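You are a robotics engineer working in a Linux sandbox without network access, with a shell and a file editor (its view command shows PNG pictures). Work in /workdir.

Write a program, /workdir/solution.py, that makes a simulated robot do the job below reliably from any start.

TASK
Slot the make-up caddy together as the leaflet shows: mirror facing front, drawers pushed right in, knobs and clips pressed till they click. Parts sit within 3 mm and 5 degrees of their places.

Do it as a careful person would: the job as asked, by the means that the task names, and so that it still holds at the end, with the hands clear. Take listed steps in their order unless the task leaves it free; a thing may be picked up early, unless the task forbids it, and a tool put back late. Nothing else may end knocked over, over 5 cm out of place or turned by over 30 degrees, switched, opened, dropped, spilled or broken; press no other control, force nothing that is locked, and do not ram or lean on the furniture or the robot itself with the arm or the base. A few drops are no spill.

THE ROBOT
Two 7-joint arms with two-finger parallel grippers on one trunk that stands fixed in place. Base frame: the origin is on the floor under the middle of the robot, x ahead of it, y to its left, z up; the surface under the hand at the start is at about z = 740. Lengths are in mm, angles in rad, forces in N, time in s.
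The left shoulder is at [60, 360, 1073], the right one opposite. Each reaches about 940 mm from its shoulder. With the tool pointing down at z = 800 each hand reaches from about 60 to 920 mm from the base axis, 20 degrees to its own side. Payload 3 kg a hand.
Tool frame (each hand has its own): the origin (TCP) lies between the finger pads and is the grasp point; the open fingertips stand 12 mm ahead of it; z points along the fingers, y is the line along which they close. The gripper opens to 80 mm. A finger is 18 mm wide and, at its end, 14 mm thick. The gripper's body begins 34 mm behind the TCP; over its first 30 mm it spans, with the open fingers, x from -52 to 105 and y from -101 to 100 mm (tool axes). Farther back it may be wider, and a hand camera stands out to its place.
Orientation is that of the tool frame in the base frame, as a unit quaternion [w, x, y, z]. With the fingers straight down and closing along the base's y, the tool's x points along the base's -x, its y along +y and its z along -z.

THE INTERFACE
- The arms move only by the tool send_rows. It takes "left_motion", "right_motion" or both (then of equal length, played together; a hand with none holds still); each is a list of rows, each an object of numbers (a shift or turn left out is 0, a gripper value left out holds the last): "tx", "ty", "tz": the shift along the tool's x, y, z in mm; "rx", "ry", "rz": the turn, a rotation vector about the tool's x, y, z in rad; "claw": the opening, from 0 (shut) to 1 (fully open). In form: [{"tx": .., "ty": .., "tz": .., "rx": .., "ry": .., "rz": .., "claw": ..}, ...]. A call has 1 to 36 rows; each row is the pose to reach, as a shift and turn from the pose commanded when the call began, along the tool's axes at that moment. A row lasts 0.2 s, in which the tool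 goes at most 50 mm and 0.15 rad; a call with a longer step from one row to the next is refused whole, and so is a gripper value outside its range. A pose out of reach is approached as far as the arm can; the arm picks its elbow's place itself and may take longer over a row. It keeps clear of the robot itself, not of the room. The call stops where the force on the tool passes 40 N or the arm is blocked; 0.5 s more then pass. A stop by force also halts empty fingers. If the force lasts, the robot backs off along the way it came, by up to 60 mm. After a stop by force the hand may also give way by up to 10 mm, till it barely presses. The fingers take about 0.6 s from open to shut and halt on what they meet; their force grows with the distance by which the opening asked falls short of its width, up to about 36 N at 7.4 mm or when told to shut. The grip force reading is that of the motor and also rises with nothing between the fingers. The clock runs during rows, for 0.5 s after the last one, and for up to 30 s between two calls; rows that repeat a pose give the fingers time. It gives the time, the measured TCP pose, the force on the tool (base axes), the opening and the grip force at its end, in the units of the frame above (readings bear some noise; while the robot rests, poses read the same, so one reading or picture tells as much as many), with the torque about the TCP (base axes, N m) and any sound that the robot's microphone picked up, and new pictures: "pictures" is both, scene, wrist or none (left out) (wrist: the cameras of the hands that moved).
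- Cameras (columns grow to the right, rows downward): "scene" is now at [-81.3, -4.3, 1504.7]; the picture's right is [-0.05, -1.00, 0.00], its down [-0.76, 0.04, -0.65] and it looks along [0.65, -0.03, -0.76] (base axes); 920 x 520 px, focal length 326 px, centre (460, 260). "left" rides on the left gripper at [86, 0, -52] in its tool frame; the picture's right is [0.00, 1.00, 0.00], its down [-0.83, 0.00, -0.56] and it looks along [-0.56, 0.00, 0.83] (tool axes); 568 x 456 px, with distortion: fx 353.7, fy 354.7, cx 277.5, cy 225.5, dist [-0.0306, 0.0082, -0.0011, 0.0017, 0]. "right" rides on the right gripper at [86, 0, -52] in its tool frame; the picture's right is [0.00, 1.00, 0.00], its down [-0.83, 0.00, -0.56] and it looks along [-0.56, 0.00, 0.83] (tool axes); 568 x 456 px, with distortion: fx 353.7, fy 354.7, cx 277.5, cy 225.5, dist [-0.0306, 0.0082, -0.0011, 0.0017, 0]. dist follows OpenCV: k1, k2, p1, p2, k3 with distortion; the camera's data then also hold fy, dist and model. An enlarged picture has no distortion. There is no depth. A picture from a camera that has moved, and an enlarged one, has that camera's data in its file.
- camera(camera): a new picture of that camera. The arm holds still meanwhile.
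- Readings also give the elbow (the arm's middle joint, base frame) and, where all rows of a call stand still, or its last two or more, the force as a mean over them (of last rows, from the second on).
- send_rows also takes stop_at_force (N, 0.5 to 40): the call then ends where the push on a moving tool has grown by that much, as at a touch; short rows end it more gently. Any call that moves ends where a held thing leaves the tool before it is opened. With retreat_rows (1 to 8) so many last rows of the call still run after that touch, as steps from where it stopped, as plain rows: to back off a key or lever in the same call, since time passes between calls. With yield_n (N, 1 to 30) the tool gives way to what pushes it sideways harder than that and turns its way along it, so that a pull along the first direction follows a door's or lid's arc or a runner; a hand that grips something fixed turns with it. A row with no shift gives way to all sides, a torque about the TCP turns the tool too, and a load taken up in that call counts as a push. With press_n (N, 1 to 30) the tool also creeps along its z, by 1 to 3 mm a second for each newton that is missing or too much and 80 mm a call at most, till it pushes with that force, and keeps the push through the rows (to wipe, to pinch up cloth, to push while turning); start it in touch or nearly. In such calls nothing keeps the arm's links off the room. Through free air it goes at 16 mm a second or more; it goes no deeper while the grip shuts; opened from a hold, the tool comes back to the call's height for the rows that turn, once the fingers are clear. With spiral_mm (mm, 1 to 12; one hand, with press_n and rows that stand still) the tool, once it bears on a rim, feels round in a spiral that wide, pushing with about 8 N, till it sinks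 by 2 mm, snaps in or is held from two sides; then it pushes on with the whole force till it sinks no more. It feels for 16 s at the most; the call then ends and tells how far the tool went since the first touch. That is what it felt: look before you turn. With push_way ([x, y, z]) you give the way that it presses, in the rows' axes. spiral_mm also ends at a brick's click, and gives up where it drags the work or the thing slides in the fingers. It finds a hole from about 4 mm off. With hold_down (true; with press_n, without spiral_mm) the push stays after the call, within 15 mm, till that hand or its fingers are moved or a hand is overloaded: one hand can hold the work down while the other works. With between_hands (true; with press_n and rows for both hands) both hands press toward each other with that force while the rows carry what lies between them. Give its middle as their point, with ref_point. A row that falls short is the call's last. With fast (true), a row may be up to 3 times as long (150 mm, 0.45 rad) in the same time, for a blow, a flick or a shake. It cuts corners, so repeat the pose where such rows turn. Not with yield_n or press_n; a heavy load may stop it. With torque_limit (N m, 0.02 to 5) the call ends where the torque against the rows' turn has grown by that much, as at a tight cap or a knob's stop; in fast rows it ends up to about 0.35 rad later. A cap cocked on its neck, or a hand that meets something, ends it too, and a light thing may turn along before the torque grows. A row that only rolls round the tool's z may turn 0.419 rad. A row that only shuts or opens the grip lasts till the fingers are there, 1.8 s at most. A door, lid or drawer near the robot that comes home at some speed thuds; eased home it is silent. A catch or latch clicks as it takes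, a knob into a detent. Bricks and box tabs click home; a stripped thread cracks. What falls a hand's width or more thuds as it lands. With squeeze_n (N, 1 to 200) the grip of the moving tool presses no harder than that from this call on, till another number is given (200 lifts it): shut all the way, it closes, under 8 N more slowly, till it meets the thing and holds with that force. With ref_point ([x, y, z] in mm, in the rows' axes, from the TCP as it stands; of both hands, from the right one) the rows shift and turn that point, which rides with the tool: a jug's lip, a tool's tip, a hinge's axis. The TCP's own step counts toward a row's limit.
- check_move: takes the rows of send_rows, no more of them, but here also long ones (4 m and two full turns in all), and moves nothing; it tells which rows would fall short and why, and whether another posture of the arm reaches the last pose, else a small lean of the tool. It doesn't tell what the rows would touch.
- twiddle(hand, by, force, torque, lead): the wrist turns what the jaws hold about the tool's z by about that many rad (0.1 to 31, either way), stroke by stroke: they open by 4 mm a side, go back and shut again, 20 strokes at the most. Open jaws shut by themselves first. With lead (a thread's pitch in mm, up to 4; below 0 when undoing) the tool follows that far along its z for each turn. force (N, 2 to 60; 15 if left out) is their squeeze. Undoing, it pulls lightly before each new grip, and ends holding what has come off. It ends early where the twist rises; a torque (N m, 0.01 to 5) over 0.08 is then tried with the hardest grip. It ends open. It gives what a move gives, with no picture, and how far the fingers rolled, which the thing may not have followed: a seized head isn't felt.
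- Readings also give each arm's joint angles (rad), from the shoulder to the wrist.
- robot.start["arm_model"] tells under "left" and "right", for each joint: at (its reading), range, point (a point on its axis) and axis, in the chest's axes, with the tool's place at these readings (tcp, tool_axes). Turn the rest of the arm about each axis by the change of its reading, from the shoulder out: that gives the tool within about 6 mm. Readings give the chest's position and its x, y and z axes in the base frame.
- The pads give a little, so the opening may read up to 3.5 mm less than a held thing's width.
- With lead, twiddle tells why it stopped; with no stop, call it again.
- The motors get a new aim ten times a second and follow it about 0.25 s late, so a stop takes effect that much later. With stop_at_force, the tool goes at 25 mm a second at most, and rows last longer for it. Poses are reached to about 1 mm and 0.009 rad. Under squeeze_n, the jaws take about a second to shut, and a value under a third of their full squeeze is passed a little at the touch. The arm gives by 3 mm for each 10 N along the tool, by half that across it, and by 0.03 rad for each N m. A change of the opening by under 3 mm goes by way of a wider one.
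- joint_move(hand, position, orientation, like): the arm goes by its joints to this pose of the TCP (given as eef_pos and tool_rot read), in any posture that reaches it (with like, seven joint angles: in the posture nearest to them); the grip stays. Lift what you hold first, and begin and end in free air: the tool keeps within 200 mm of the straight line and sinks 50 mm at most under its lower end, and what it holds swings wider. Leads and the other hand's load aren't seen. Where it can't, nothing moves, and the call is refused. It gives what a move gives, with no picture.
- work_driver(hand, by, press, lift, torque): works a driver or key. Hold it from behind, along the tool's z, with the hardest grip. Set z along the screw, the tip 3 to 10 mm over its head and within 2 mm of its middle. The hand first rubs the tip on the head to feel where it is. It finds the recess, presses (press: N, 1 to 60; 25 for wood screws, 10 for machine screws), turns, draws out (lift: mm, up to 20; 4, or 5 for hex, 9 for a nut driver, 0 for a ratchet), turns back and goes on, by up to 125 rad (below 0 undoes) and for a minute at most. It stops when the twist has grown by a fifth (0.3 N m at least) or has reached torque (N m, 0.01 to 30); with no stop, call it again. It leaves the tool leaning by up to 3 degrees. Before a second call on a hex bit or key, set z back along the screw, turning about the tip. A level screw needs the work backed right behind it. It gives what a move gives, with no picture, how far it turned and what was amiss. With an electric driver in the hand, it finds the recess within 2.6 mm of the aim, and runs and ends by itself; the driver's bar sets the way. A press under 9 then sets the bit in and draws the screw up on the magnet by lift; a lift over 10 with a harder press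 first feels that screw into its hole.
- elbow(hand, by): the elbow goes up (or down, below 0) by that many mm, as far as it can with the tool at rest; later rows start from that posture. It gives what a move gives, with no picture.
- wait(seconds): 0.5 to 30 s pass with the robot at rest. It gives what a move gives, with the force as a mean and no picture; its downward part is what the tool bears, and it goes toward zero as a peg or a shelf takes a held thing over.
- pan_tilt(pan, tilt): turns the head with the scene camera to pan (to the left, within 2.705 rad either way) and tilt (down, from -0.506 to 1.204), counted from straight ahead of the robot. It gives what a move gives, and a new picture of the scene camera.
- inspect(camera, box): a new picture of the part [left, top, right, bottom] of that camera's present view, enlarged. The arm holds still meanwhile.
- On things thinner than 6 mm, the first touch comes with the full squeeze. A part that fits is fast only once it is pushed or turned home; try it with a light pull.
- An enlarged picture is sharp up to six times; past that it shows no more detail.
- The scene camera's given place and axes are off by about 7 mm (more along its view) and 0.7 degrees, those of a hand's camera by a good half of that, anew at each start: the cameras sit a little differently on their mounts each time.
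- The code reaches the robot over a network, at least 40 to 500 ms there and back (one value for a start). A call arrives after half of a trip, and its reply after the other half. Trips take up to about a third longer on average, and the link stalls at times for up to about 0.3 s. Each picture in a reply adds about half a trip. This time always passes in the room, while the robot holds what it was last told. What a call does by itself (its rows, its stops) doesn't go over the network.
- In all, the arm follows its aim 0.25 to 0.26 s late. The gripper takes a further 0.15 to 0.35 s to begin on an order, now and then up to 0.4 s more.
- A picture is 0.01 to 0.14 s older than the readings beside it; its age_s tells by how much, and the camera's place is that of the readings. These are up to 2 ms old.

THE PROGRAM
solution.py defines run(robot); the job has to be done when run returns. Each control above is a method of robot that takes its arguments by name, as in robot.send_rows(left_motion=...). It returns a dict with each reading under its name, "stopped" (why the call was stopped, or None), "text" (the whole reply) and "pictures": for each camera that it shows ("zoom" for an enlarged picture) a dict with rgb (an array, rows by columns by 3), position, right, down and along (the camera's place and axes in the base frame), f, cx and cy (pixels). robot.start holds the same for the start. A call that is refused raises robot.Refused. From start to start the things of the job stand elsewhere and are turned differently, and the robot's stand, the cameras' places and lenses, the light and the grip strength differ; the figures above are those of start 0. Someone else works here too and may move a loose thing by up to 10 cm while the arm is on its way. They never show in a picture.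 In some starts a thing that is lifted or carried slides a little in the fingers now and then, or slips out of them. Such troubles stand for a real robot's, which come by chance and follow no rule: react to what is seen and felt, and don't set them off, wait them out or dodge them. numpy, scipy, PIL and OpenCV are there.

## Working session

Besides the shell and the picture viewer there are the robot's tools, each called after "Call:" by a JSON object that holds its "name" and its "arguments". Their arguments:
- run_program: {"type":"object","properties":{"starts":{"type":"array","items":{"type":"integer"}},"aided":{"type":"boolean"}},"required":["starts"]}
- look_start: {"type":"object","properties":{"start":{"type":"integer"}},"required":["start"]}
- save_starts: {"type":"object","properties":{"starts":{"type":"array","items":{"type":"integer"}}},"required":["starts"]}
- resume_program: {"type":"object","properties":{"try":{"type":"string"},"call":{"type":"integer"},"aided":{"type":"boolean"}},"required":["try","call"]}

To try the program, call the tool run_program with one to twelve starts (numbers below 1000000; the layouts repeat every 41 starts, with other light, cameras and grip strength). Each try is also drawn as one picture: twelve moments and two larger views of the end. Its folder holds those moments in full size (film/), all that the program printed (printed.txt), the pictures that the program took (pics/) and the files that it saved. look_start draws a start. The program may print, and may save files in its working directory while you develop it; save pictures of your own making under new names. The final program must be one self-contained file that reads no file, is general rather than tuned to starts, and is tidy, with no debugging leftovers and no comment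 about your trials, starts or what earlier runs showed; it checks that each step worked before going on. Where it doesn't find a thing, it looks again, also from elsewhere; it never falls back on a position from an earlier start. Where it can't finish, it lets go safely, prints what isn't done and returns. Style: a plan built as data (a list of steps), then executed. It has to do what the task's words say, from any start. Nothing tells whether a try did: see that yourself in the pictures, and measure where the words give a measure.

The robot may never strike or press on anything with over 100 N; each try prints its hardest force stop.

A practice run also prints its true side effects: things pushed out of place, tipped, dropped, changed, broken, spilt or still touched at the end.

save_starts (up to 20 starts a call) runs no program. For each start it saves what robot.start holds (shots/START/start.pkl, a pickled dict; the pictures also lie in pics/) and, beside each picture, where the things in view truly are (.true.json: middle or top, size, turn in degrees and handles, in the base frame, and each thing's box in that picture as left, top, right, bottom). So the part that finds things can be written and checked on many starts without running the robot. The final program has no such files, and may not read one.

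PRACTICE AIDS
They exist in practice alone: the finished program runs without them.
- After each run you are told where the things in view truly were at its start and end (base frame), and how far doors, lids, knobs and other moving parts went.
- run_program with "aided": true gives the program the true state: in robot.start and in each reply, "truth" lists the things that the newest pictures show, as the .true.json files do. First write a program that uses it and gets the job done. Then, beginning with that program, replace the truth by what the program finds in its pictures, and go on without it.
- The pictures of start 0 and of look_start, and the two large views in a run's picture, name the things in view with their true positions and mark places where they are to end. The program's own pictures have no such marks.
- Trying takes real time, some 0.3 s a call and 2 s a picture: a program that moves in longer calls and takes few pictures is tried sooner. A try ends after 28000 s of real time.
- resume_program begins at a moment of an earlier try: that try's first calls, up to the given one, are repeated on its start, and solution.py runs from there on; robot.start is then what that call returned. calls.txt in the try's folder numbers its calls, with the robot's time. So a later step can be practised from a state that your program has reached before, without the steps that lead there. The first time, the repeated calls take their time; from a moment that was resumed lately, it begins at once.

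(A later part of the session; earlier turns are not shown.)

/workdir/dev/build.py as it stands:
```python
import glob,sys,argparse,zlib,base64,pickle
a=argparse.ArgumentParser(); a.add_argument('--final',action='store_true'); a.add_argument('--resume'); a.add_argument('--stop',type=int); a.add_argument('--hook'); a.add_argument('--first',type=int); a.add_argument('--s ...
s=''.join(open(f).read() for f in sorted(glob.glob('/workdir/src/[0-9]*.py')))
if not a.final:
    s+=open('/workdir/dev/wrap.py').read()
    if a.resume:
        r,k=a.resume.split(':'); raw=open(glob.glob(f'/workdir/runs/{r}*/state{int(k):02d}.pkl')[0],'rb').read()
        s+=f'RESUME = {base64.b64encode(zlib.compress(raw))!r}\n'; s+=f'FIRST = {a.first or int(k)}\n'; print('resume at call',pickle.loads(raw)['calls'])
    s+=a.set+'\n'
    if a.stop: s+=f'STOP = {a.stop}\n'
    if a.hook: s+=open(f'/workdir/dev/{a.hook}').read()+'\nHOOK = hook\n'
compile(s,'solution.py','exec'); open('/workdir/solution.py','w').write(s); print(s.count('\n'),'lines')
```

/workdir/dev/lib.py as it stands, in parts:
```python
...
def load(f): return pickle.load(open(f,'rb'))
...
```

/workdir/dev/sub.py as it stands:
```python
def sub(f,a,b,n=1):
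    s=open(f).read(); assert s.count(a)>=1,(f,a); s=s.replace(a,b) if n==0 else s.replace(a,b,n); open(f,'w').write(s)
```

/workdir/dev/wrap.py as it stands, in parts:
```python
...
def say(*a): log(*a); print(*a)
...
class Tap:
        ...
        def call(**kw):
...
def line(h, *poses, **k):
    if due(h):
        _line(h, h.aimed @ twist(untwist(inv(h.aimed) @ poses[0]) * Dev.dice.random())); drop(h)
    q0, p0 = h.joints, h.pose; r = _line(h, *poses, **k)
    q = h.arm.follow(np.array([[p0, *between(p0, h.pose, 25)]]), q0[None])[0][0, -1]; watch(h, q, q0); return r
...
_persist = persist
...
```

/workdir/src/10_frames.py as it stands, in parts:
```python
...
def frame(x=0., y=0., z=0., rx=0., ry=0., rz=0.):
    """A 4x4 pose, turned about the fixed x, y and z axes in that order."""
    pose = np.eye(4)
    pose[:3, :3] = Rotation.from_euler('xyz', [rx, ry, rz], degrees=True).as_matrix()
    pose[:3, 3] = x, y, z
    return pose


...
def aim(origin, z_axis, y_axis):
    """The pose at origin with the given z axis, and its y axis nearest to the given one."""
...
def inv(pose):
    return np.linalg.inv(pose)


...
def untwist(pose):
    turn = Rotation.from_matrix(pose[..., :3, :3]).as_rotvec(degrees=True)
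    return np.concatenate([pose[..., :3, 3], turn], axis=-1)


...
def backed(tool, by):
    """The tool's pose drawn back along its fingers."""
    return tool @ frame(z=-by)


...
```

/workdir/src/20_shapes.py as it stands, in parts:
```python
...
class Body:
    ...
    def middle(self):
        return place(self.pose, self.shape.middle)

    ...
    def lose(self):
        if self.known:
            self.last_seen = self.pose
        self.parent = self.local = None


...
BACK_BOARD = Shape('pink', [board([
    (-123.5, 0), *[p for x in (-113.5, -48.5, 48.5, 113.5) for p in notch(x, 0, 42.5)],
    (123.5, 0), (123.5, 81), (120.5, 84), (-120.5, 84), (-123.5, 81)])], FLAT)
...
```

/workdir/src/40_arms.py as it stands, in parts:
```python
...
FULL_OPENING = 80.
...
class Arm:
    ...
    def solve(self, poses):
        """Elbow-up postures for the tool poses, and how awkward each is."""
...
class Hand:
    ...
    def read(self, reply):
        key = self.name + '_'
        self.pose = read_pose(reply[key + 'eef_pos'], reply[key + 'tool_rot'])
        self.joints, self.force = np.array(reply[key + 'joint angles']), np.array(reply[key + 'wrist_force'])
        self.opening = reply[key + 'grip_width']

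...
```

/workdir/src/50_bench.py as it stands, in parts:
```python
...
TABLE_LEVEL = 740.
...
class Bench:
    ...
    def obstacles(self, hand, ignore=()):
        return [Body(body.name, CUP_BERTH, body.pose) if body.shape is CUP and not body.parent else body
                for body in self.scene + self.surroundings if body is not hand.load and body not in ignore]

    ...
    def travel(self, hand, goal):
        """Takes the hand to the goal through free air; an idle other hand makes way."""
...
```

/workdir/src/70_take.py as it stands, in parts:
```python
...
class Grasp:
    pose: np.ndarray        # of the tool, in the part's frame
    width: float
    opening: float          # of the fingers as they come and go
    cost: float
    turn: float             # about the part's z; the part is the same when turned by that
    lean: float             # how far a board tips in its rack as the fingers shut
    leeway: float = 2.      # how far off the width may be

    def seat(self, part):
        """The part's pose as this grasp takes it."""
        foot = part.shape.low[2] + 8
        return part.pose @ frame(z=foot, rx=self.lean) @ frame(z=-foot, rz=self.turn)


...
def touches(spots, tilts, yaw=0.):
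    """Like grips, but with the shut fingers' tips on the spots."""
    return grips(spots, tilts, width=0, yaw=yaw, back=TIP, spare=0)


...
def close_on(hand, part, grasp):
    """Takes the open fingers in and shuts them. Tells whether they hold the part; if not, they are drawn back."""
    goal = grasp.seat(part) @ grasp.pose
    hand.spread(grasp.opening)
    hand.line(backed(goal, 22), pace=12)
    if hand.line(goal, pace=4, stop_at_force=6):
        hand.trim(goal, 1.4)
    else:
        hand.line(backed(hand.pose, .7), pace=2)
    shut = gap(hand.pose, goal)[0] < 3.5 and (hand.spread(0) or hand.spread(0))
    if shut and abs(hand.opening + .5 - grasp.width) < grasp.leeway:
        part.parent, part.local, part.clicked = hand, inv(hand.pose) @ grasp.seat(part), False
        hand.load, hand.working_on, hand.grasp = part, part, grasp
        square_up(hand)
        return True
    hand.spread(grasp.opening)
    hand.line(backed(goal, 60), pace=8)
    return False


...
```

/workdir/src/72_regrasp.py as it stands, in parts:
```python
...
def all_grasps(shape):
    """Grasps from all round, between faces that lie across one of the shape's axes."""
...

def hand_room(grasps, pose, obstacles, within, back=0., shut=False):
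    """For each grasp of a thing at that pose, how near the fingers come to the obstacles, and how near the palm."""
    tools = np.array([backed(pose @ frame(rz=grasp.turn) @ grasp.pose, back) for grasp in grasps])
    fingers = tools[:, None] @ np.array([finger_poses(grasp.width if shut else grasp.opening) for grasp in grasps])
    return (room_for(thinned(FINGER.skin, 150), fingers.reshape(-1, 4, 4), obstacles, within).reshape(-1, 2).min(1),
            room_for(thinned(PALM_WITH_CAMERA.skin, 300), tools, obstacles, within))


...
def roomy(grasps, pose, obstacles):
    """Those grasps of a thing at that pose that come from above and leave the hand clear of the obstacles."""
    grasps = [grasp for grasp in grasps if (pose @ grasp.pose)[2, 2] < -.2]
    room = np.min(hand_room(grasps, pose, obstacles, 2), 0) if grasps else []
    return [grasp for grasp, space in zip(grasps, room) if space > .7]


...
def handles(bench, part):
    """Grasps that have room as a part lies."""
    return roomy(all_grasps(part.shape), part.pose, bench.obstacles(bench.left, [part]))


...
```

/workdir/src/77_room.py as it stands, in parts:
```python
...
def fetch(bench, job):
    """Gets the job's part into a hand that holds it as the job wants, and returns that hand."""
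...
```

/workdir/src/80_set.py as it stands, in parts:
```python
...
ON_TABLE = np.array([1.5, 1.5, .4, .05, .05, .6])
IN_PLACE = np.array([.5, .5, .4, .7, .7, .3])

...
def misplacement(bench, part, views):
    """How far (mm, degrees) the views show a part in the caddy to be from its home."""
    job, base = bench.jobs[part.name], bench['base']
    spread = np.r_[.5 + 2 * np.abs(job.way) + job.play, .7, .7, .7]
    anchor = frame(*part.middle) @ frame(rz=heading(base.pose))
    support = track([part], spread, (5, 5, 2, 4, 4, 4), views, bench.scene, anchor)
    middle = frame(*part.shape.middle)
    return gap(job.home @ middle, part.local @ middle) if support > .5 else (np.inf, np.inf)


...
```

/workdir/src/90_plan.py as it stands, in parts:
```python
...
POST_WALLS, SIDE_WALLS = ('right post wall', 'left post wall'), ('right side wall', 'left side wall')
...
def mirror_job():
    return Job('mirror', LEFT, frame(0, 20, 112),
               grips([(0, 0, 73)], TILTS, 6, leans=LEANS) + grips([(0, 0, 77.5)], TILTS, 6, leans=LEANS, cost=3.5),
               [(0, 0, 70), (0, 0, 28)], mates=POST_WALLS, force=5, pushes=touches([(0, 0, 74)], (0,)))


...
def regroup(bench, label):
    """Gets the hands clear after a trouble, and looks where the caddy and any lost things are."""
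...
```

View /workdir/pics/a.png

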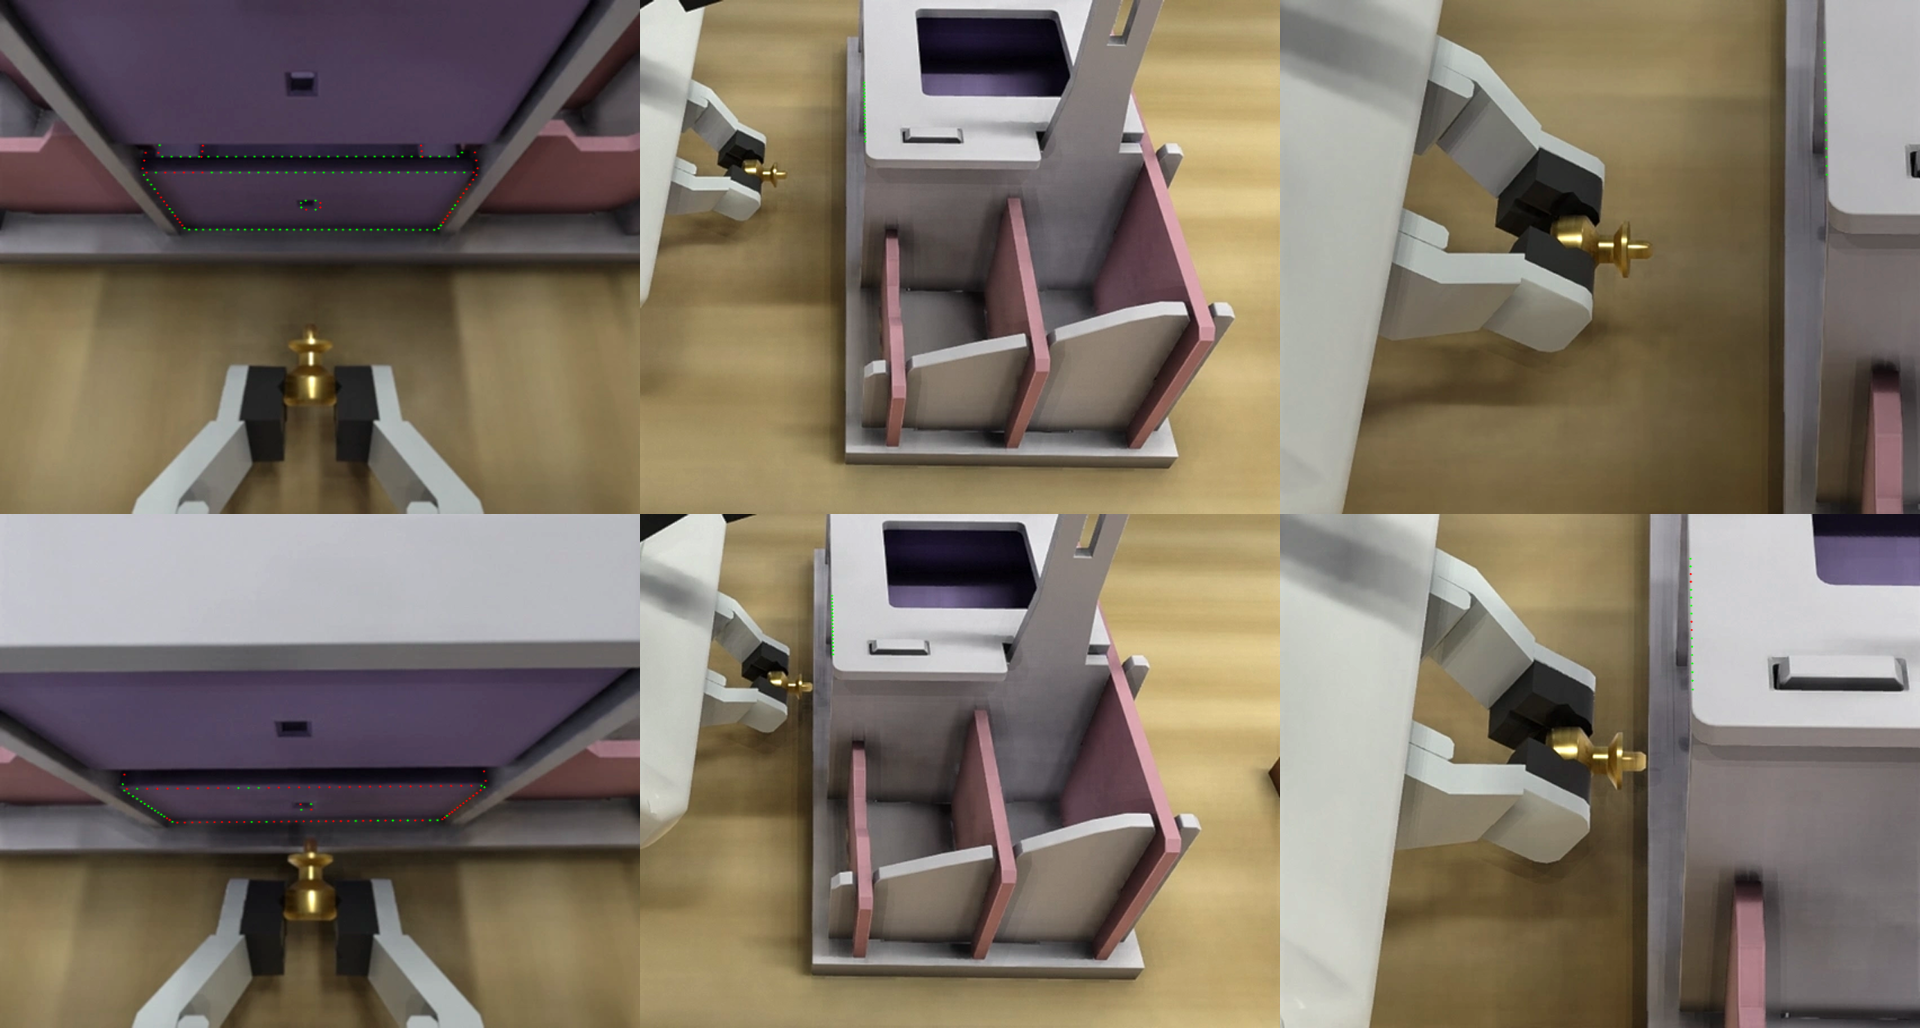

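```bash
cd /workdir && cp -r src src_bak_0430 && python - <<'E'
exec(open('dev/sub.py').read())
f='src/80_set.py'
sub(f,"IN_PLACE = np.array([.5, .5, .4, .7, .7, .3])","IN_PLACE = np.array([.5, .5, .1, .7, .7, .3])")
sub(f,"""    job, base = bench.jobs[part.name], bench['base']
    spread = np.r_""","""    job, base = bench.jobs[part.name], bench['base']
    if part.seated and not any(job.play):
        part.local = job.home
    spread = np.r_""")
sub('src/90_plan.py',"mates=POST_WALLS, force=5, pushes=touches([(0, 0, 74)], (0,)))","mates=POST_WALLS, pushes=touches([(0, 0, 74)], (0,)))")
f='src/70_take.py'
sub(f,"""    leeway: float = 2.      # how far off the width may be
""","""    leeway: float = 2.      # how far off the width may be
    sidle: float = 0.       # how far the open fingers go along the tool's x at the end of their way
""")
sub(f,"""    hand.spread(grasp.opening)
    hand.line(backed(goal, 22), pace=12)
    if hand.line(goal, pace=4, stop_at_force=6):
""","""    alongside = goal @ frame(x=-grasp.sidle)
    hand.spread(grasp.opening)
    hand.line(backed(alongside, 22), pace=12)
    if hand.line(alongside, pace=4, stop_at_force=6):
""")
f='src/72_regrasp.py'
sub(f,'''def hand_room(''','''def notch_grasps(width=76.):
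    """Grasps for the back board where it lies flat and is too wide for the fingers: the edge of one pad
    catches in the mouth of a notch, and the other pad bears on the board's end."""
    mouth = frame(53.4, ry=-20)
    return [Grasp(mouth @ aim((width / 2, 10.5 * face, -5), (0, -face, 0), (spin, 0, 0)), width, FULL_OPENING,
                  cost=8, turn=turn, lean=0, leeway=3, sidle=-4 * face * spin)
            for face, spin, turn in itertools.product((1, -1), (1, -1), (0, 180))]


def hand_room(''')
sub(f,"""    return roomy(all_grasps(part.shape), part.pose, bench.obstacles(bench.left, [part]))""",
"""    grasps = all_grasps(part.shape) + (notch_grasps() if part.shape is BACK_BOARD else [])
    return roomy(grasps, part.pose, bench.obstacles(bench.left, [part]))""")
E
sed -n 36,122p src/10_frames.py; cat dev/h_wall.py | head -30; tail -32 runs/032_start45/log.txt | head -3; python - <<'E'
exec(open('/workdir/dev/lib.py').read())
st=load('/workdir/runs/032_start45/state08.pkl'); print(st['calls'])
for n,s,l,p in st['things']:
    if p is None: print(n,untwist(l))
E
```

```text
# ---------------------------------------------------------------------- frames

def frame(x=0., y=0., z=0., rx=0., ry=0., rz=0.):
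    """A 4x4 pose, turned about the fixed x, y and z axes in that order."""
    pose = np.eye(4)
    pose[:3, :3] = Rotation.from_euler('xyz', [rx, ry, rz], degrees=True).as_matrix()
    pose[:3, 3] = x, y, z
    return pose


def unit(v):
    v = np.asarray(v, float)
    return v / np.maximum(np.linalg.norm(v, axis=-1, keepdims=True), 1e-12)


def aim(origin, z_axis, y_axis):
    """The pose at origin with the given z axis, and its y axis nearest to the given one."""
    z = unit(z_axis)
    x = unit(np.cross(y_axis, z))
    pose = np.eye(4)
    pose[:3] = np.column_stack([x, np.cross(z, x), z, origin])
    return pose


def inv(pose):
    return np.linalg.inv(pose)


def place(pose, points):
    """Points of a frame (or of each of several frames) in the frame's parent."""
    points = np.asarray(points, float)
    placed = pose[..., :3, :3].reshape(-1, 3) @ points.reshape(-1, 3).T + pose[..., :3, 3].reshape(-1, 1)
    return np.moveaxis(placed.reshape(*pose.shape[:-2], 3, *points.shape[:-1]), pose.ndim - 2, -1)


def twist(step):
    """The pose (or poses) for a shift and a rotation vector in degrees."""
    step = np.asarray(step, float)
    pose = np.broadcast_to(np.eye(4), step.shape[:-1] + (4, 4)).copy()
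    pose[..., :3, :3] = Rotation.from_rotvec(step[..., 3:], degrees=True).as_matrix()
    pose[..., :3, 3] = step[..., :3]
    return pose


def untwist(pose):
    turn = Rotation.from_matrix(pose[..., :3, :3]).as_rotvec(degrees=True)
    return np.concatenate([pose[..., :3, 3], turn], axis=-1)


def gap(a, b):
    """Distance and angle between two poses."""
    step = untwist(inv(a) @ b)
    return np.linalg.norm(step[:3]), np.linalg.norm(step[3:])


def between(a, b, mm, degrees=10.):
    """Poses on the straight way from a (left out) to b, in steps of at most that size."""
    length, angle = gap(a, b)
    count = int(max(1, np.ceil(length / mm), np.ceil(angle / degrees)))
    return a @ twist(np.arange(1, count + 1)[:, None] / count * untwist(inv(a) @ b))


def shifted(pose, by):
    """The pose moved along its parent's axes."""
    return frame(*by) @ pose


def raised(pose, by):
    return shifted(pose, (0, 0, by))


def heading(pose):
    return np.degrees(np.arctan2(pose[1, 0], pose[0, 0]))


def levelled(pose, z):
    return frame(*pose[:2, 3], z, rz=heading(pose))


def backed(tool, by):
    """The tool's pose drawn back along its fingers."""
    return tool @ frame(z=-by)


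def padded(points, margin):
    return np.vstack([points + margin * step for step in np.r_[np.eye(3), -np.eye(3)]])
def hook(bench):
    Dev.dev = 0
    h = bench.right; job = bench.jobs['upper drawer']; part = bench['upper drawer']
    for x in bench.hands: x.line(raised(x.pose, max(TABLE_LEVEL + 330 - x.pose[2, 3], 1))); bench.park(x)
    take(bench, h, part, job.grasps, job.path(bench['base'].pose))
    goal = raised(bench['base'].pose @ job.pose(job.approach[0]) @ inv(part.local), 30)
    try: bench.travel(h, goal)
    finally: log(h.reply['text']); h.load = None
  PLACED right clip [-0.31 -0.12 -0.3   0.02  0.35  0.3 ] [0.42 0.46]
  f204 0.2s track left clip [ 0.63 -0.55 -0.   -0.14 -0.5   0.08] sup 0.82
  PLACED left clip [ 0.69 -0.56 -0.   -0.14 -0.5   0.08] [0.84 0.53]
268
wall rack [578.01  74.45 738.87   0.     0.     0.28]
pocket rack [745.63  92.23 739.19   0.     0.     0.17]
back rack [ 771.42 -174.69  739.19    0.      0.      0.17]
stand [ 727.27 -458.83  739.19    0.      0.      0.17]
base [485.4  -95.06 751.31  -0.01   0.02   0.05]
lower drawer [ 502.22 -393.24  739.19    0.03    0.01  -87.16]
upper drawer [ 573.19 -505.54  739.2    -0.      0.    -84.94]
cup [462.67 235.86 739.55  -0.02  -0.66 112.36]
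shelf [ 726.37 -389.57  755.21   -0.03   -0.01   90.12]
window board [ 723.88 -527.3   755.23   -0.     -0.03  -89.9 ]
left clip [ 610.77 -267.78  739.19    0.      0.   -166.75]
right clip [ 689.55 -185.03  739.19    0.     -0.    121.59]
lower knob [ 747.22 -199.43  761.19   -0.01   -0.     13.03]
upper knob [ 747.26 -150.23  761.19   -0.01    0.     16.67]
```

```bash
cd /workdir && cat > dev/h_flat.py <<'E'
def hook(bench):
    job = bench.jobs['back board']; part = bench['back board']
    spots = [(345, -330, 80), (330, 100, 70), (380, -270, 10)]
    def flat(bench, x, y, yaw):
        hand = fetch(bench, job)
        for turn, roll in itertools.product((0, 180), (15, -15)):
            goal = frame(x, y, TABLE_LEVEL + 40, rx=roll, rz=yaw + turn) @ inv(part.local)
            if hand.arm.solve(goal)[1][0] < 6: break
        bench.travel(hand, goal)
        say('DEV DROP', part.middle.round()); hand.load = None; part.lose(); hand.spread(FULL_OPENING); hand.call('wait', seconds=1)
        regroup(bench, 'back board'); say('lies', untwist(part.pose))
    for spot in spots:
        if not _persist(bench, 'back board', flat, *spot): return
    _persist(bench, 'back board', mount, job)
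E
python dev/build.py --resume 032_start45:8 --stop 8 --hook h_flat.py
```

```text
resume at call 268
2937 lines
```

Call:
{"name": "resume_program", "arguments": {"try": "032_start45", "call": 268}}

```text
start 45: the program ran to its end; ended at 962 s after 230 calls; force stops 0; side effects: none; picture: runs/033_start45/film.png
truly, at the start (base frame, mm): caddy base middle [503.0, -160.0, 746.0], turned 8.0 degrees; sloping side wall middle [578.0, 138.0, 792.0], turned -90.0 degrees; left post wall middle [578.0, 51.0, 830.0], turned -90.0 degrees; sloping side wall middle [578.0, 96.0, 792.0], turned -90.0 degrees; right post wall middle [578.0, 15.0, 830.0], turned -90.0 degrees; pocket front middle [701.0, 140.0, 772.0], turned 90.0 degrees; pocket divider middle [746.0, 140.0, 782.0], turned 90.0 degrees; pocket front middle [701.0, 44.0, 772.0], turned -90.0 degrees; pocket divider middle [746.0, 44.0, 782.0], turned -90.0 degrees; arched mirror middle [790.0, 92.0, 783.0], turned -90.0 degrees; long back board middle [793.0, -175.0, 788.0], turned -90.0 degrees; drawer shelf middle [726.0, -390.0, 758.0], turned -90.0 degrees; window board middle [724.0, -527.0, 758.0], turned -90.0 degrees; small drawer middle [503.0, -394.0, 759.0], turned -87.0 degrees; small drawer middle [573.0, -505.0, 759.0], turned -85.0 degrees; brush cup middle [462.0, 235.0, 790.0], turned 112.0 degrees
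truly, at the end (base frame, mm): caddy base middle [485.0, -96.0, 746.0], turned 0.0 degrees; sloping side wall middle [371.0, -96.0, 790.0], turned 0.0 degrees; left post wall middle [439.0, -96.0, 828.0], turned 0.0 degrees; sloping side wall middle [598.0, -96.0, 790.0], turned 0.0 degrees; right post wall middle [531.0, -96.0, 828.0], turned 0.0 degrees; pocket front middle [701.0, 140.0, 772.0], turned 90.0 degrees; pocket divider middle [746.0, 140.0, 782.0], turned 90.0 degrees; pocket front middle [701.0, 44.0, 772.0], turned -90.0 degrees; pocket divider middle [746.0, 44.0, 782.0], turned -90.0 degrees; arched mirror middle [790.0, 92.0, 783.0], turned -90.0 degrees; long back board middle [485.0, -49.0, 794.0], turned 0.0 degrees; drawer shelf middle [726.0, -390.0, 758.0], turned -90.0 degrees; window board middle [724.0, -527.0, 758.0], turned -90.0 degrees; small drawer middle [503.0, -394.0, 759.0], turned -87.0 degrees; small drawer middle [573.0, -505.0, 759.0], turned -85.0 degrees; brush cup middle [462.0, 235.0, 790.0], turned 112.0 degrees
DEV DROP [ 355. -332.  819.]
lies [ 345.34 -334.97  741.66   72.16   64.63   64.68]
DEV DROP [319. 105. 820.]
lies [327.3  103.07 741.61  59.69 -82.45 -82.39]
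DEV DROP [ 379. -259.  821.]
lies [ 386.78 -280.85  741.68  -89.64   -9.79    9.77]
back board: 0.8 mm and 0.7 degrees from its place
The caddy is assembled.
```

```bash
cd /workdir; ls; wc -l src/*.py; ls runs | tail -20
```

```text
dev
pics
runs
shots
solution.py
src
src_bak_0100
src_bak_0330
src_bak_0430
src_bak_2000
src_bak_2100
src_bak_2130
src_bak_2300
start0
   122 src/10_frames.py
   377 src/20_shapes.py
   402 src/30_vision.py
   279 src/40_arms.py
   260 src/50_bench.py
   107 src/60_survey.py
   174 src/70_take.py
   165 src/72_regrasp.py
    63 src/75_turn.py
   250 src/77_room.py
   308 src/80_set.py
   202 src/90_plan.py
  2709 total
029_start3
029_start8
030_start12
030_start26
030_start3
030_start8
031_start12
031_start26
031_start3
032_start24
032_start26
032_start41
032_start43
032_start45
032_start47
032_start50
032_start52
032_start54
032_start66
033_start45
```

```bash
cd /workdir; cat src/10_frames.py src/20_shapes.py
```

```text
"""Slots the make-up caddy together with two arms.

Every part has a small solid model. The models are fitted to the edges in the
camera pictures, and the same models tell which grasps, views and paths are free.
Lengths are in mm, forces in N, and angles in degrees unless they are joint angles.
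The caddy's frame has x to the right as seen from its front, y to its rear and
z = 0 on top of its base.
"""
import copy
import itertools
from contextlib import contextmanager, suppress
from dataclasses import dataclass, replace
from functools import lru_cache, reduce

import cv2
import numpy as np
from scipy.optimize import least_squares
from scipy.spatial.transform import Rotation


class Trouble(Exception):
    """A step did not go as planned."""


class Refusal(Trouble):
    """The robot would not make a move."""


class NoWay(Trouble):
    """No free way to a place is known, or the hand has no room there."""


class Lasting(Trouble):
    """A trouble that another attempt is unlikely to mend."""


# ---------------------------------------------------------------------- frames

def frame(x=0., y=0., z=0., rx=0., ry=0., rz=0.):
    """A 4x4 pose, turned about the fixed x, y and z axes in that order."""
    pose = np.eye(4)
    pose[:3, :3] = Rotation.from_euler('xyz', [rx, ry, rz], degrees=True).as_matrix()
    pose[:3, 3] = x, y, z
    return pose


def unit(v):
    v = np.asarray(v, float)
    return v / np.maximum(np.linalg.norm(v, axis=-1, keepdims=True), 1e-12)


def aim(origin, z_axis, y_axis):
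    """The pose at origin with the given z axis, and its y axis nearest to the given one."""
    z = unit(z_axis)
    x = unit(np.cross(y_axis, z))
    pose = np.eye(4)
    pose[:3] = np.column_stack([x, np.cross(z, x), z, origin])
    return pose


def inv(pose):
    return np.linalg.inv(pose)


def place(pose, points):
    """Points of a frame (or of each of several frames) in the frame's parent."""
    points = np.asarray(points, float)
    placed = pose[..., :3, :3].reshape(-1, 3) @ points.reshape(-1, 3).T + pose[..., :3, 3].reshape(-1, 1)
    return np.moveaxis(placed.reshape(*pose.shape[:-2], 3, *points.shape[:-1]), pose.ndim - 2, -1)


def twist(step):
    """The pose (or poses) for a shift and a rotation vector in degrees."""
    step = np.asarray(step, float)
    pose = np.broadcast_to(np.eye(4), step.shape[:-1] + (4, 4)).copy()
    pose[..., :3, :3] = Rotation.from_rotvec(step[..., 3:], degrees=True).as_matrix()
    pose[..., :3, 3] = step[..., :3]
    return pose


def untwist(pose):
    turn = Rotation.from_matrix(pose[..., :3, :3]).as_rotvec(degrees=True)
    return np.concatenate([pose[..., :3, 3], turn], axis=-1)


def gap(a, b):
    """Distance and angle between two poses."""
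    step = untwist(inv(a) @ b)
    return np.linalg.norm(step[:3]), np.linalg.norm(step[3:])


def between(a, b, mm, degrees=10.):
    """Poses on the straight way from a (left out) to b, in steps of at most that size."""
    length, angle = gap(a, b)
    count = int(max(1, np.ceil(length / mm), np.ceil(angle / degrees)))
    return a @ twist(np.arange(1, count + 1)[:, None] / count * untwist(inv(a) @ b))


def shifted(pose, by):
    """The pose moved along its parent's axes."""
    return frame(*by) @ pose


def raised(pose, by):
    return shifted(pose, (0, 0, by))


def heading(pose):
    return np.degrees(np.arctan2(pose[1, 0], pose[0, 0]))


def levelled(pose, z):
    return frame(*pose[:2, 3], z, rz=heading(pose))


def backed(tool, by):
    """The tool's pose drawn back along its fingers."""
    return tool @ frame(z=-by)


def padded(points, margin):
    return np.vstack([points + margin * step for step in np.r_[np.eye(3), -np.eye(3)]])


# ---------------------------------------------------------------------- solids

def rectangle(x0, x1, y0, y1, cut=0.):
    """The corners of a rectangle, anticlockwise; cut takes that much off each corner."""
    if not cut:
        return [(x0, y0), (x1, y0), (x1, y1), (x0, y1)]
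    return [(x0, y0 + cut), (x0 + cut, y0), (x1 - cut, y0), (x1, y0 + cut),
            (x1, y1 - cut), (x1 - cut, y1), (x0 + cut, y1), (x0, y1 - cut)]


def rounded(x0, x1, y0, y1, radius):
    corners = [(x1 - radius, y1 - radius), (x0 + radius, y1 - radius),
               (x0 + radius, y0 + radius), (x1 - radius, y0 + radius)]
    return [(x + radius * np.cos(a), y + radius * np.sin(a)) for k, (x, y) in enumerate(corners)
            for a in np.radians(90 * k + np.linspace(0, 90, 5))]


def spaced(a, b, step):
    """Points spread evenly between a and b, half a step off both."""
    count = max(1, int(round(np.linalg.norm(np.subtract(b, a)) / step)))
    return np.add(a, (np.arange(count)[:, None] + .5) / count * np.subtract(b, a))


def thinned(items, most):
    return items[np.linspace(0, len(items) - 1, min(most, len(items))).astype(int)]


class Outline:
    """A polygon (anticlockwise) with holes, and a map of the distance to it."""
    CELL = .25

    def __init__(self, outer, holes=()):
        self.loops = [np.array(outer, float)] + [np.array(hole, float)[::-1] for hole in holes]
        self.low, self.high = self.loops[0].min(0), self.loops[0].max(0)
        self.map = None
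        self.plain = not holes and len(outer) == 4 and all(
            (np.isin(corner, [self.low, self.high])).all() for corner in self.loops[0])
        if not self.plain:
            columns, rows = np.ceil((self.high - self.low + 20) / self.CELL).astype(int)
            inside = np.zeros((rows, columns), np.uint8)
            cv2.fillPoly(inside, [np.int32((loop - self.low + 10) / self.CELL * 16) for loop in self.loops],
                         1, shift=4)
            within = cv2.distanceTransform(inside, cv2.DIST_L2, 5)
            without = cv2.distanceTransform(1 - inside, cv2.DIST_L2, 5)
            self.map = (without - within + inside) * self.CELL

    def distance(self, xy):
        if self.plain:
            return box_distance(*np.moveaxis(np.maximum(self.low - xy, xy - self.high), -1, 0))
        near = np.clip(xy, self.low - 9, self.high + 9)
        cell = ((near - self.low + 10) / self.CELL + .5).astype(int)
        value, beyond = self.map[cell[..., 1], cell[..., 0]], box_distance(*np.moveaxis(abs(xy - near), -1, 0))
        return np.where(beyond > 0, np.sqrt(value ** 2 + beyond ** 2 + 18 * beyond), value)

    def sides(self):
        """Each side's two ends, its outward normal and that of the side before it."""
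        for loop in self.loops:
            ends = np.roll(loop, -1, 0)
            normals = unit((ends - loop)[:, ::-1] * [1, -1])
            yield from zip(loop, ends, normals, np.roll(normals, 1, 0))


def box_distance(a, b):
    """Signed distance to a box, from how far a point lies outside it along two axes."""
    return np.sqrt(np.maximum(a, 0) ** 2 + np.maximum(b, 0) ** 2) + np.minimum(np.maximum(a, b), 0)


def edge(a, b, one, other, hollow=False):
    """Samples of an edge: place, direction, the two faces' normals, is it sharp, is it hollow."""
    rest = np.r_[unit(np.subtract(b, a)), one, other, np.dot(one, other) < .8 or one is other, hollow]
    return [np.r_[point, rest] for point in spaced(a, b, 2.5)]


class Prism:
    """An outline drawn out along the z axis of the given pose."""

    def __init__(self, outer, z0, z1, holes=(), pose=np.eye(4)):
        self.outline, self.z0, self.z1 = Outline(outer, holes), z0, z1
        self.pose, self.back = pose, inv(pose)
        self.low, self.high = np.r_[self.outline.low, z0], np.r_[self.outline.high, z1]

    def distance(self, local):
        along = np.maximum(self.z0 - local[..., 2], local[..., 2] - self.z1)
        return box_distance(self.outline.distance(local[..., :2]), along)

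    def edges(self):
        rows = []
        for a, b, normal, before in self.outline.sides():
            for z, face in ((self.z0, (0, 0, -1)), (self.z1, (0, 0, 1))):
                rows += edge((*a, z), (*b, z), (*normal, 0), face)
            hollow = before[0] * normal[1] < before[1] * normal[0]
            rows += edge((*a, self.z0), (*a, self.z1), (*normal, 0), (*before, 0), hollow)
        return rows

    def skin(self, step):
        rim = np.vstack([np.vstack([a, spaced(a, b, step)]) for a, b, _, _ in self.outline.sides()])
        grid = np.stack(np.meshgrid(*[spaced([a], [b], step)[:, 0] for a, b in
                                      zip(self.outline.low, self.outline.high)]), -1).reshape(-1, 2)
        grid = grid[self.outline.distance(grid) < 0]
        levels = np.linspace(self.z0, self.z1, int(np.ceil((self.z1 - self.z0) / step)) + 1)
        layers = [(rim, z) for z in levels] + [(grid, self.z0), (grid, self.z1)]
        return np.vstack([np.c_[xy, np.full(len(xy), z)] for xy, z in layers])


class Turned:
    """A profile of (radius, z), from the bottom up, spun about the z axis."""
    pose = back = np.eye(4)

    def __init__(self, profile):
        self.profile = np.array(profile, float)
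        self.outline = Outline(np.vstack([self.profile, self.profile[::-1] * [-1, 1]]))
        (radius, z1), z0 = self.outline.high, self.outline.low[1]
        self.low, self.high = np.array([-radius, -radius, z0]), np.array([radius, radius, z1])

    def distance(self, local):
        return self.outline.distance(np.stack([np.hypot(local[..., 0], local[..., 1]), local[..., 2]], -1))

    def edges(self):
        def spun(rz, angle):
            return np.array([rz[0] * np.cos(angle), rz[0] * np.sin(angle), rz[1]])
        rows, half = [], np.pi / 20
        for a, b, normal, before in list(self.outline.sides())[:len(self.profile)]:
            hollow = before[0] * normal[1] < before[1] * normal[0]
            for angle in np.arange(20) * 2 * half:
                rows += edge(spun(a / [np.cos(half), 1], angle - half), spun(a / [np.cos(half), 1], angle + half),
                             spun(normal, angle), spun(before, angle), hollow)
                if b[0] > 0 and abs(normal[0]) > .3:
                    rows += edge(spun(a, angle), spun(b, angle), spun(normal, angle - half), spun(normal, angle + half))
        return rows

    def skin(self, step):
        rz = np.vstack([self.profile] + [spaced(a, b, step) for a, b in zip(self.profile, self.profile[1:])])
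        return np.vstack([np.c_[rz[:, :1] * [np.cos(a), np.sin(a)], rz[:, 1]] for a in np.arange(12) * np.pi / 6])


class Balls:
    pose = back = np.eye(4)

    def __init__(self, centres, radii):
        self.centres, self.radii = centres, radii
        self.low, self.high = (centres - radii[:, None]).min(0), (centres + radii[:, None]).max(0)

    def distance(self, local):
        x, y, z = np.moveaxis(local, -1, 0).copy()
        return reduce(np.minimum, (np.sqrt((x - a) ** 2 + (y - b) ** 2 + (z - c) ** 2) - radius
                                   for (a, b, c), radius in zip(self.centres, self.radii)))


UPRIGHT = frame(rx=90)      # lays an outline into the x-z plane; its z is then the part's -y


def block(x0, x1, y0, y1, z0, z1):
    return Prism(rectangle(x0, x1, y0, y1), z0, z1)


def board(outline, thickness=5.):
    return Prism(outline, -thickness / 2, thickness / 2, pose=UPRIGHT)


def marking(loop, z, pose=np.eye(4)):
    """The edges (anticlockwise) of something drawn on, or cut into, a face that looks along the pose's z."""
    face = pose[:3, 2]
    corners = place(pose, [(*xy, z) for xy in loop])
    return np.array([row for a, b in zip(corners, np.roll(corners, -1, 0)) for row in edge(a, b, face, face)])


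def flush(edges, solids):
    """Which of the edges don't show, since one of the solids carries one of their faces on."""
    def filled(one, other):
        points = edges[:, :3] + .6 * (one * edges[:, 6:9] + other * edges[:, 9:12])
        return np.any([np.zeros(len(edges))] + [solid.distance(place(solid.back, points)) < 0 for solid in solids], 0)
    return (filled(1, -1) | filled(-1, 1)) & ~filled(1, 1)


class Shape:
    """The solids that make up one rigid thing. rests are the poses in which it lies over a spot on the table.
    flip is the axis about which half a turn changes nothing but the place of its mark, if it has one.
    A face counts as marked if it shows more than the given contrast."""

    def __init__(self, colour, solids, rests=(), mark=None, flip=None, contrast=.25, step=4.):
        self.colour, self.solids, self.rests, self.mark, self.contrast = colour, solids, rests, mark, contrast
        corners = np.vstack([place(s.pose, list(itertools.product(*zip(s.low, s.high)))) for s in solids])
        self.low, self.high = corners.min(0), corners.max(0)
        self.middle, self.size = (self.low + self.high) / 2, np.linalg.norm(self.high - self.low)
        self.flip = frame(*self.middle, **{'r' + flip: 180}) @ frame(*-self.middle) if flip else np.eye(4)
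        self.edges, self.skin = np.zeros((0, 14)), None
        if step:
            self.skin = np.vstack([place(s.pose, s.skin(step)) for s in solids])
        if colour:
            tables = [] if mark is None else [mark]
            for solid in solids:
                table = np.array(solid.edges())
                table[:, :12] = (table[:, :12].reshape(-1, 4, 3) @ solid.pose[:3, :3].T).reshape(-1, 12)
                table[:, :3] += solid.pose[:3, 3]
                tables.append(table[~flush(table, [other for other in solids if other is not solid])])
            self.edges = np.vstack(tables)

    def standing(self, attitude):
        """The pose, turned as that one is, in which the shape stands on the level z = 0 over the origin."""
        turned = frame(*-place(attitude, self.middle)) @ attitude
        return raised(turned, -place(turned, self.skin)[:, 2].min())

    def nearness(self, points, within):
        """The distance from each point to the shape, capped at within."""
        result = np.full(len(points), float(within))
        near = np.flatnonzero(((points > self.low - within) & (points < self.high + within)).all(1))
        for solid in self.solids if len(near) else ():
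            result[near] = np.minimum(result[near], solid.distance(place(solid.back, points[near])))
        return result

    def screening(self, points, eye):
        """How far before each point an eye at that place meets the shape; 0 where it sees the point."""
        result = np.zeros(len(points))
        for solid in self.solids:
            start = place(solid.back, points)
            way = unit(place(solid.back, eye) - start) + 1e-9
            a, b = (solid.low - start) / way, (solid.high - start) / way
            enter = np.maximum(np.minimum(a, b).max(1), 0)
            leave = np.minimum(np.maximum(a, b).min(1), np.linalg.norm(place(solid.back, eye) - start, axis=1))
            crossing = np.flatnonzero(leave > enter + .3)
            for cross in (crossing[k:k + 1000] for k in range(0, len(crossing), 1000)):
                along = enter[cross, None] + (leave - enter)[cross, None] * np.linspace(.02, .98, 24)
                depth = solid.distance(start[cross, None] + along[..., None] * way[cross, None])
                result[cross] = np.maximum(result[cross], (along * (depth < -.2)).max(1))
        return result


class Body:
    """A shape somewhere in the room, by itself or riding on a parent."""

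    def __init__(self, name, shape, pose=None, parent=None):
        self.name, self.shape, self.parent, self.local = name, shape, parent, pose
        self.last_seen, self.clicked, self.seated = None, False, False

    @property
    def pose(self):
        return self.local if self.parent is None else self.parent.pose @ self.local

    @pose.setter
    def pose(self, pose):
        self.local = pose if self.parent is None else inv(self.parent.pose) @ pose

    @property
    def known(self):
        return self.local is not None and getattr(self.parent, 'known', True)

    @property
    def middle(self):
        return place(self.pose, self.shape.middle)

    @property
    def points(self):
        return place(self.pose, thinned(self.shape.skin, 400))

    def ride_on(self, parent):
        pose, self.parent = self.pose, parent
        self.pose = pose

    def lose(self):
        if self.known:
            self.last_seen = self.pose
        self.parent = self.local = None


def room_for(points, poses, obstacles, within):
    """How near the points, carried to each of the poses, come to the obstacles, up to within."""
    reach = np.linalg.norm(points, axis=1).max() + within
    result = np.full(len(poses), float(within))
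    for body in obstacles:
        local = inv(body.pose) @ poses
        near = np.flatnonzero(body.shape.nearness(local[:, :3, 3], reach) < reach)
        if len(near):
            found = body.shape.nearness(place(local[near], points).reshape(-1, 3), within)
            result[near] = np.minimum(result[near], found.reshape(len(near), -1).min(1))
    return result


# ---------------------------------------------------------------------- the kit

def tab(x0, x1):
    return [(x0, 0), (x0, -5), (x0 + 1.5, -7.5), (x1 - 1.5, -7.5), (x1, -5), (x1, 0)]


def notch(x, mouth, end, half=2.9):
    """A notch with a flared mouth, as met on the way anticlockwise round a board."""
    s = 1 if end < mouth else -1
    side = [(half + 2, mouth), (half, mouth - 4 * s), (half, end)]
    return [(x + s * dx, z) for dx, z in side] + [(x - s * dx, z) for dx, z in side[::-1]]


FLAT = [frame(z=2.5, rx=90), frame(z=2.5, rx=-90)]      # how a board lies


def post_wall(rail_side):
    outline = [(-58, 0), *tab(-36, 24), (58, 0), (58, 87), (56, 89), *notch(47, 89, 42), (33.6, 89),
               (29.8, 125), (29.8, 159), (28.3, 160.5), *notch(20, 160.5, 138), (11.3, 160.5), (9.8, 159),
               (9.8, 125), (6, 89), (-24, 89), (-24, 93.5), (-25.5, 95.8), (-42.5, 95.8), (-44, 93.5),
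               (-44, 89), (-56, 89), (-58, 87)]
    rail = block(-50, 42, *sorted([2.5 * rail_side, 7.5 * rail_side]), 38.8, 43.8)
    return Shape('white', [board(outline), rail], FLAT)


def pocket_board(top_line, notch_top):
    return Shape('pink', [board([(-36, 0), *tab(-26, 14), *notch(26, 0, notch_top), (36, 0), *top_line])], FLAT)


def arch(half, shoulder, top):
    return [(half * np.cos(a), shoulder + (top - shoulder) * np.sin(a)) for a in np.linspace(0, np.pi, 17)]


ARROW = [(10, -15), (-10, -15), (-10, -33), (-25, -33), (0, -55), (25, -33), (10, -33)]
BASE = Shape('white', [block(-126, 126, -64, 64, -12, 0)], [frame(z=12)], marking(ARROW, 0), 'z')
RIGHT_POST_WALL, LEFT_POST_WALL = post_wall(1), post_wall(-1)
SIDE_WALL = Shape('white', [board([
    (-58, 0), *tab(-36, 24), (58, 0), (58, 80), (55, 84), *notch(47, 84, 41.5), (35, 84), (25, 80.5),
    (4.9, 67), *notch(0, 66, 31.5)[1:-1], (-4.9, 64), (-20, 58),
    (-41.1, 48), *notch(-46, 46, 21.5)[1:-1], (-50.9, 45), (-55, 45), (-58, 42)])], FLAT)
BACK_BOARD = Shape('pink', [board([
    (-123.5, 0), *[p for x in (-113.5, -48.5, 48.5, 113.5) for p in notch(x, 0, 42.5)],
    (123.5, 0), (123.5, 81), (120.5, 84), (-120.5, 84), (-123.5, 81)])], FLAT)
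DIVIDER = pocket_board([(36, 61), (33, 64), (-36, 64)], 32.4)
POCKET_FRONT = pocket_board([(36, 41), (33, 44), (9.5, 44), (1, 37), (-13.5, 37), (-21.5, 44), (-36, 44)], 22.4)
SHELF = Shape('pink', [Prism(rectangle(-45.5, 45.5, -47.5, 47.5), 0, 5,
                             [rounded(8, 33, -22, 22, 3), rounded(-33, -8, -22, 22, 3)])],
              [frame(z=16), frame()], flip='y')
WINDOW_BOARD = Shape('white', [Prism(
    [(-60, -50.75), (60, -50.75), (60, 11), (45.5, 11), (45.5, 50.75), (-45.5, 50.75), (-45.5, 11), (-60, 11)], 0, 5,
    [rounded(-27, 27, -29, 31, 3), rectangle(45.7, 51.3, -37.3, -16.7), rectangle(-51.3, -45.7, -37.3, -16.7)])],
    [frame(z=16), frame()], flip='y')
DRAWER = Shape('purple', [Prism(rectangle(-45, 45, -50, 50), 0, 37, [rectangle(-41.5, 41.5, -45, 46.5)]),
                          block(-41.5, 41.5, -45, 46.5, 0, 3)],
               [frame(), frame(z=37, rx=180), frame(z=45, ry=90), frame(z=50, rx=90)],
               marking(rectangle(-3, 3, 15.5, 21.5), 50, UPRIGHT), 'z')
MIRROR = Shape('purple', [board([
    (-42.3, 7), (-35.3, 0), (35.3, 0), (42.3, 7), (42.3, 26), (56, 26), (56, 38), (42.3, 38),
    *arch(42.3, 46, 74), (-42.3, 38), (-56, 38), (-56, 26), (-42.3, 26)])],
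    FLAT, marking([(-36, 16.5), (36, 16.5), *arch(36, 45, 67)], 3, UPRIGHT), 'z')
KNOB_ON_ITS_SIDE = frame(z=6.5, ry=88)
KNOB = Shape('brass', [Turned([(1.3, -6), (2.2, -4.5), (2.2, 0), (6, 0), (6, 1), (3, 1.2), (3, 6.5), (7, 9),
                               (7, 14.5), (5.5, 16)])], [frame(z=22), frame(z=16, rx=180), KNOB_ON_ITS_SIDE], step=2)
CLIP = Shape('brass', [block(-12.5, 12.5, -5, 5, 0, 12.5)], [frame(), frame(z=5, rx=90)],
             marking(rectangle(-10.3, 10.3, -2.8, 2.8), 0, frame(rx=180)), 'x', contrast=.8, step=2)
CUP_MOUTH = rounded(-21.7, 21.7, -16.7, 16.7, 4)
CUP = Shape('teal', [Prism(rounded(-24, 24, -19, 19, 6), 1.5, 99.5), Prism(rounded(-21, 21, -16, 16, 3), 0, 1.5)],
            [frame(), frame(z=19, rx=90), frame(z=24, ry=90)], marking(CUP_MOUTH, 99.5), 'x')
CUP_BERTH = Shape(None, [block(-36, 36, -31, 31, 0, 112)], step=0)      # the cup tips easily


def rack(length, width):
    return Shape('brown', [block(-length / 2, length / 2, -width / 2, width / 2, 0, 22)], step=8)


STAND = Shape('brown', [block(-54, 54, -123, 123, 0, 3)], step=8)

# The racks are screwed down together. Their frame lies on the table under the back board,
# with x away from the robot. Each rack is listed with the parts that stand in it.
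RACKS = [
    ('wall rack', rack(134, 160), frame(-215, 250), [
        ('right post wall', RIGHT_POST_WALL, frame(0, -63, 13.5)), ('left post wall', LEFT_POST_WALL, frame(0, -21, 13.5)),
        ('right side wall', SIDE_WALL, frame(0, 21, 13.5)), ('left side wall', SIDE_WALL, frame(0, 63, 13.5))]),
    ('pocket rack', rack(126, 194), frame(-47, 267), [
        ('right pocket front', POCKET_FRONT, frame(-45, -48, 13.5, rz=-90)),
        ('left pocket front', POCKET_FRONT, frame(-45, 48, 13.5, rz=90)),
        ('right divider', DIVIDER, frame(0, -48, 13.5, rz=-90)), ('left divider', DIVIDER, frame(0, 48, 13.5, rz=90)),
        ('mirror', MIRROR, frame(44, 0, 6, rz=-90))]),
    ('back rack', rack(80, 270), frame(-22, 0), [('back board', BACK_BOARD, frame(22, 0, 6, rz=-90))]),
    ('stand', STAND, frame(-67, -284), [])]

# What the hands keep away from, in the racks' frame.
SURROUNDINGS = [
    ('table', block(-580, 400, -490, 1500, -60, 0)),
    ('room wall', block(-900, 600, -700, -478, -700, 1200)),
    ('leaflet', Prism([(24, 0), (400, 0), (400, 260), (173, 260)], -1200, 260, pose=UPRIGHT)),
    ('other things', block(-330, 400, 545, 1500, 0, 90))]
WORK_AREA = (-575, 20), (-485, 520)
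```

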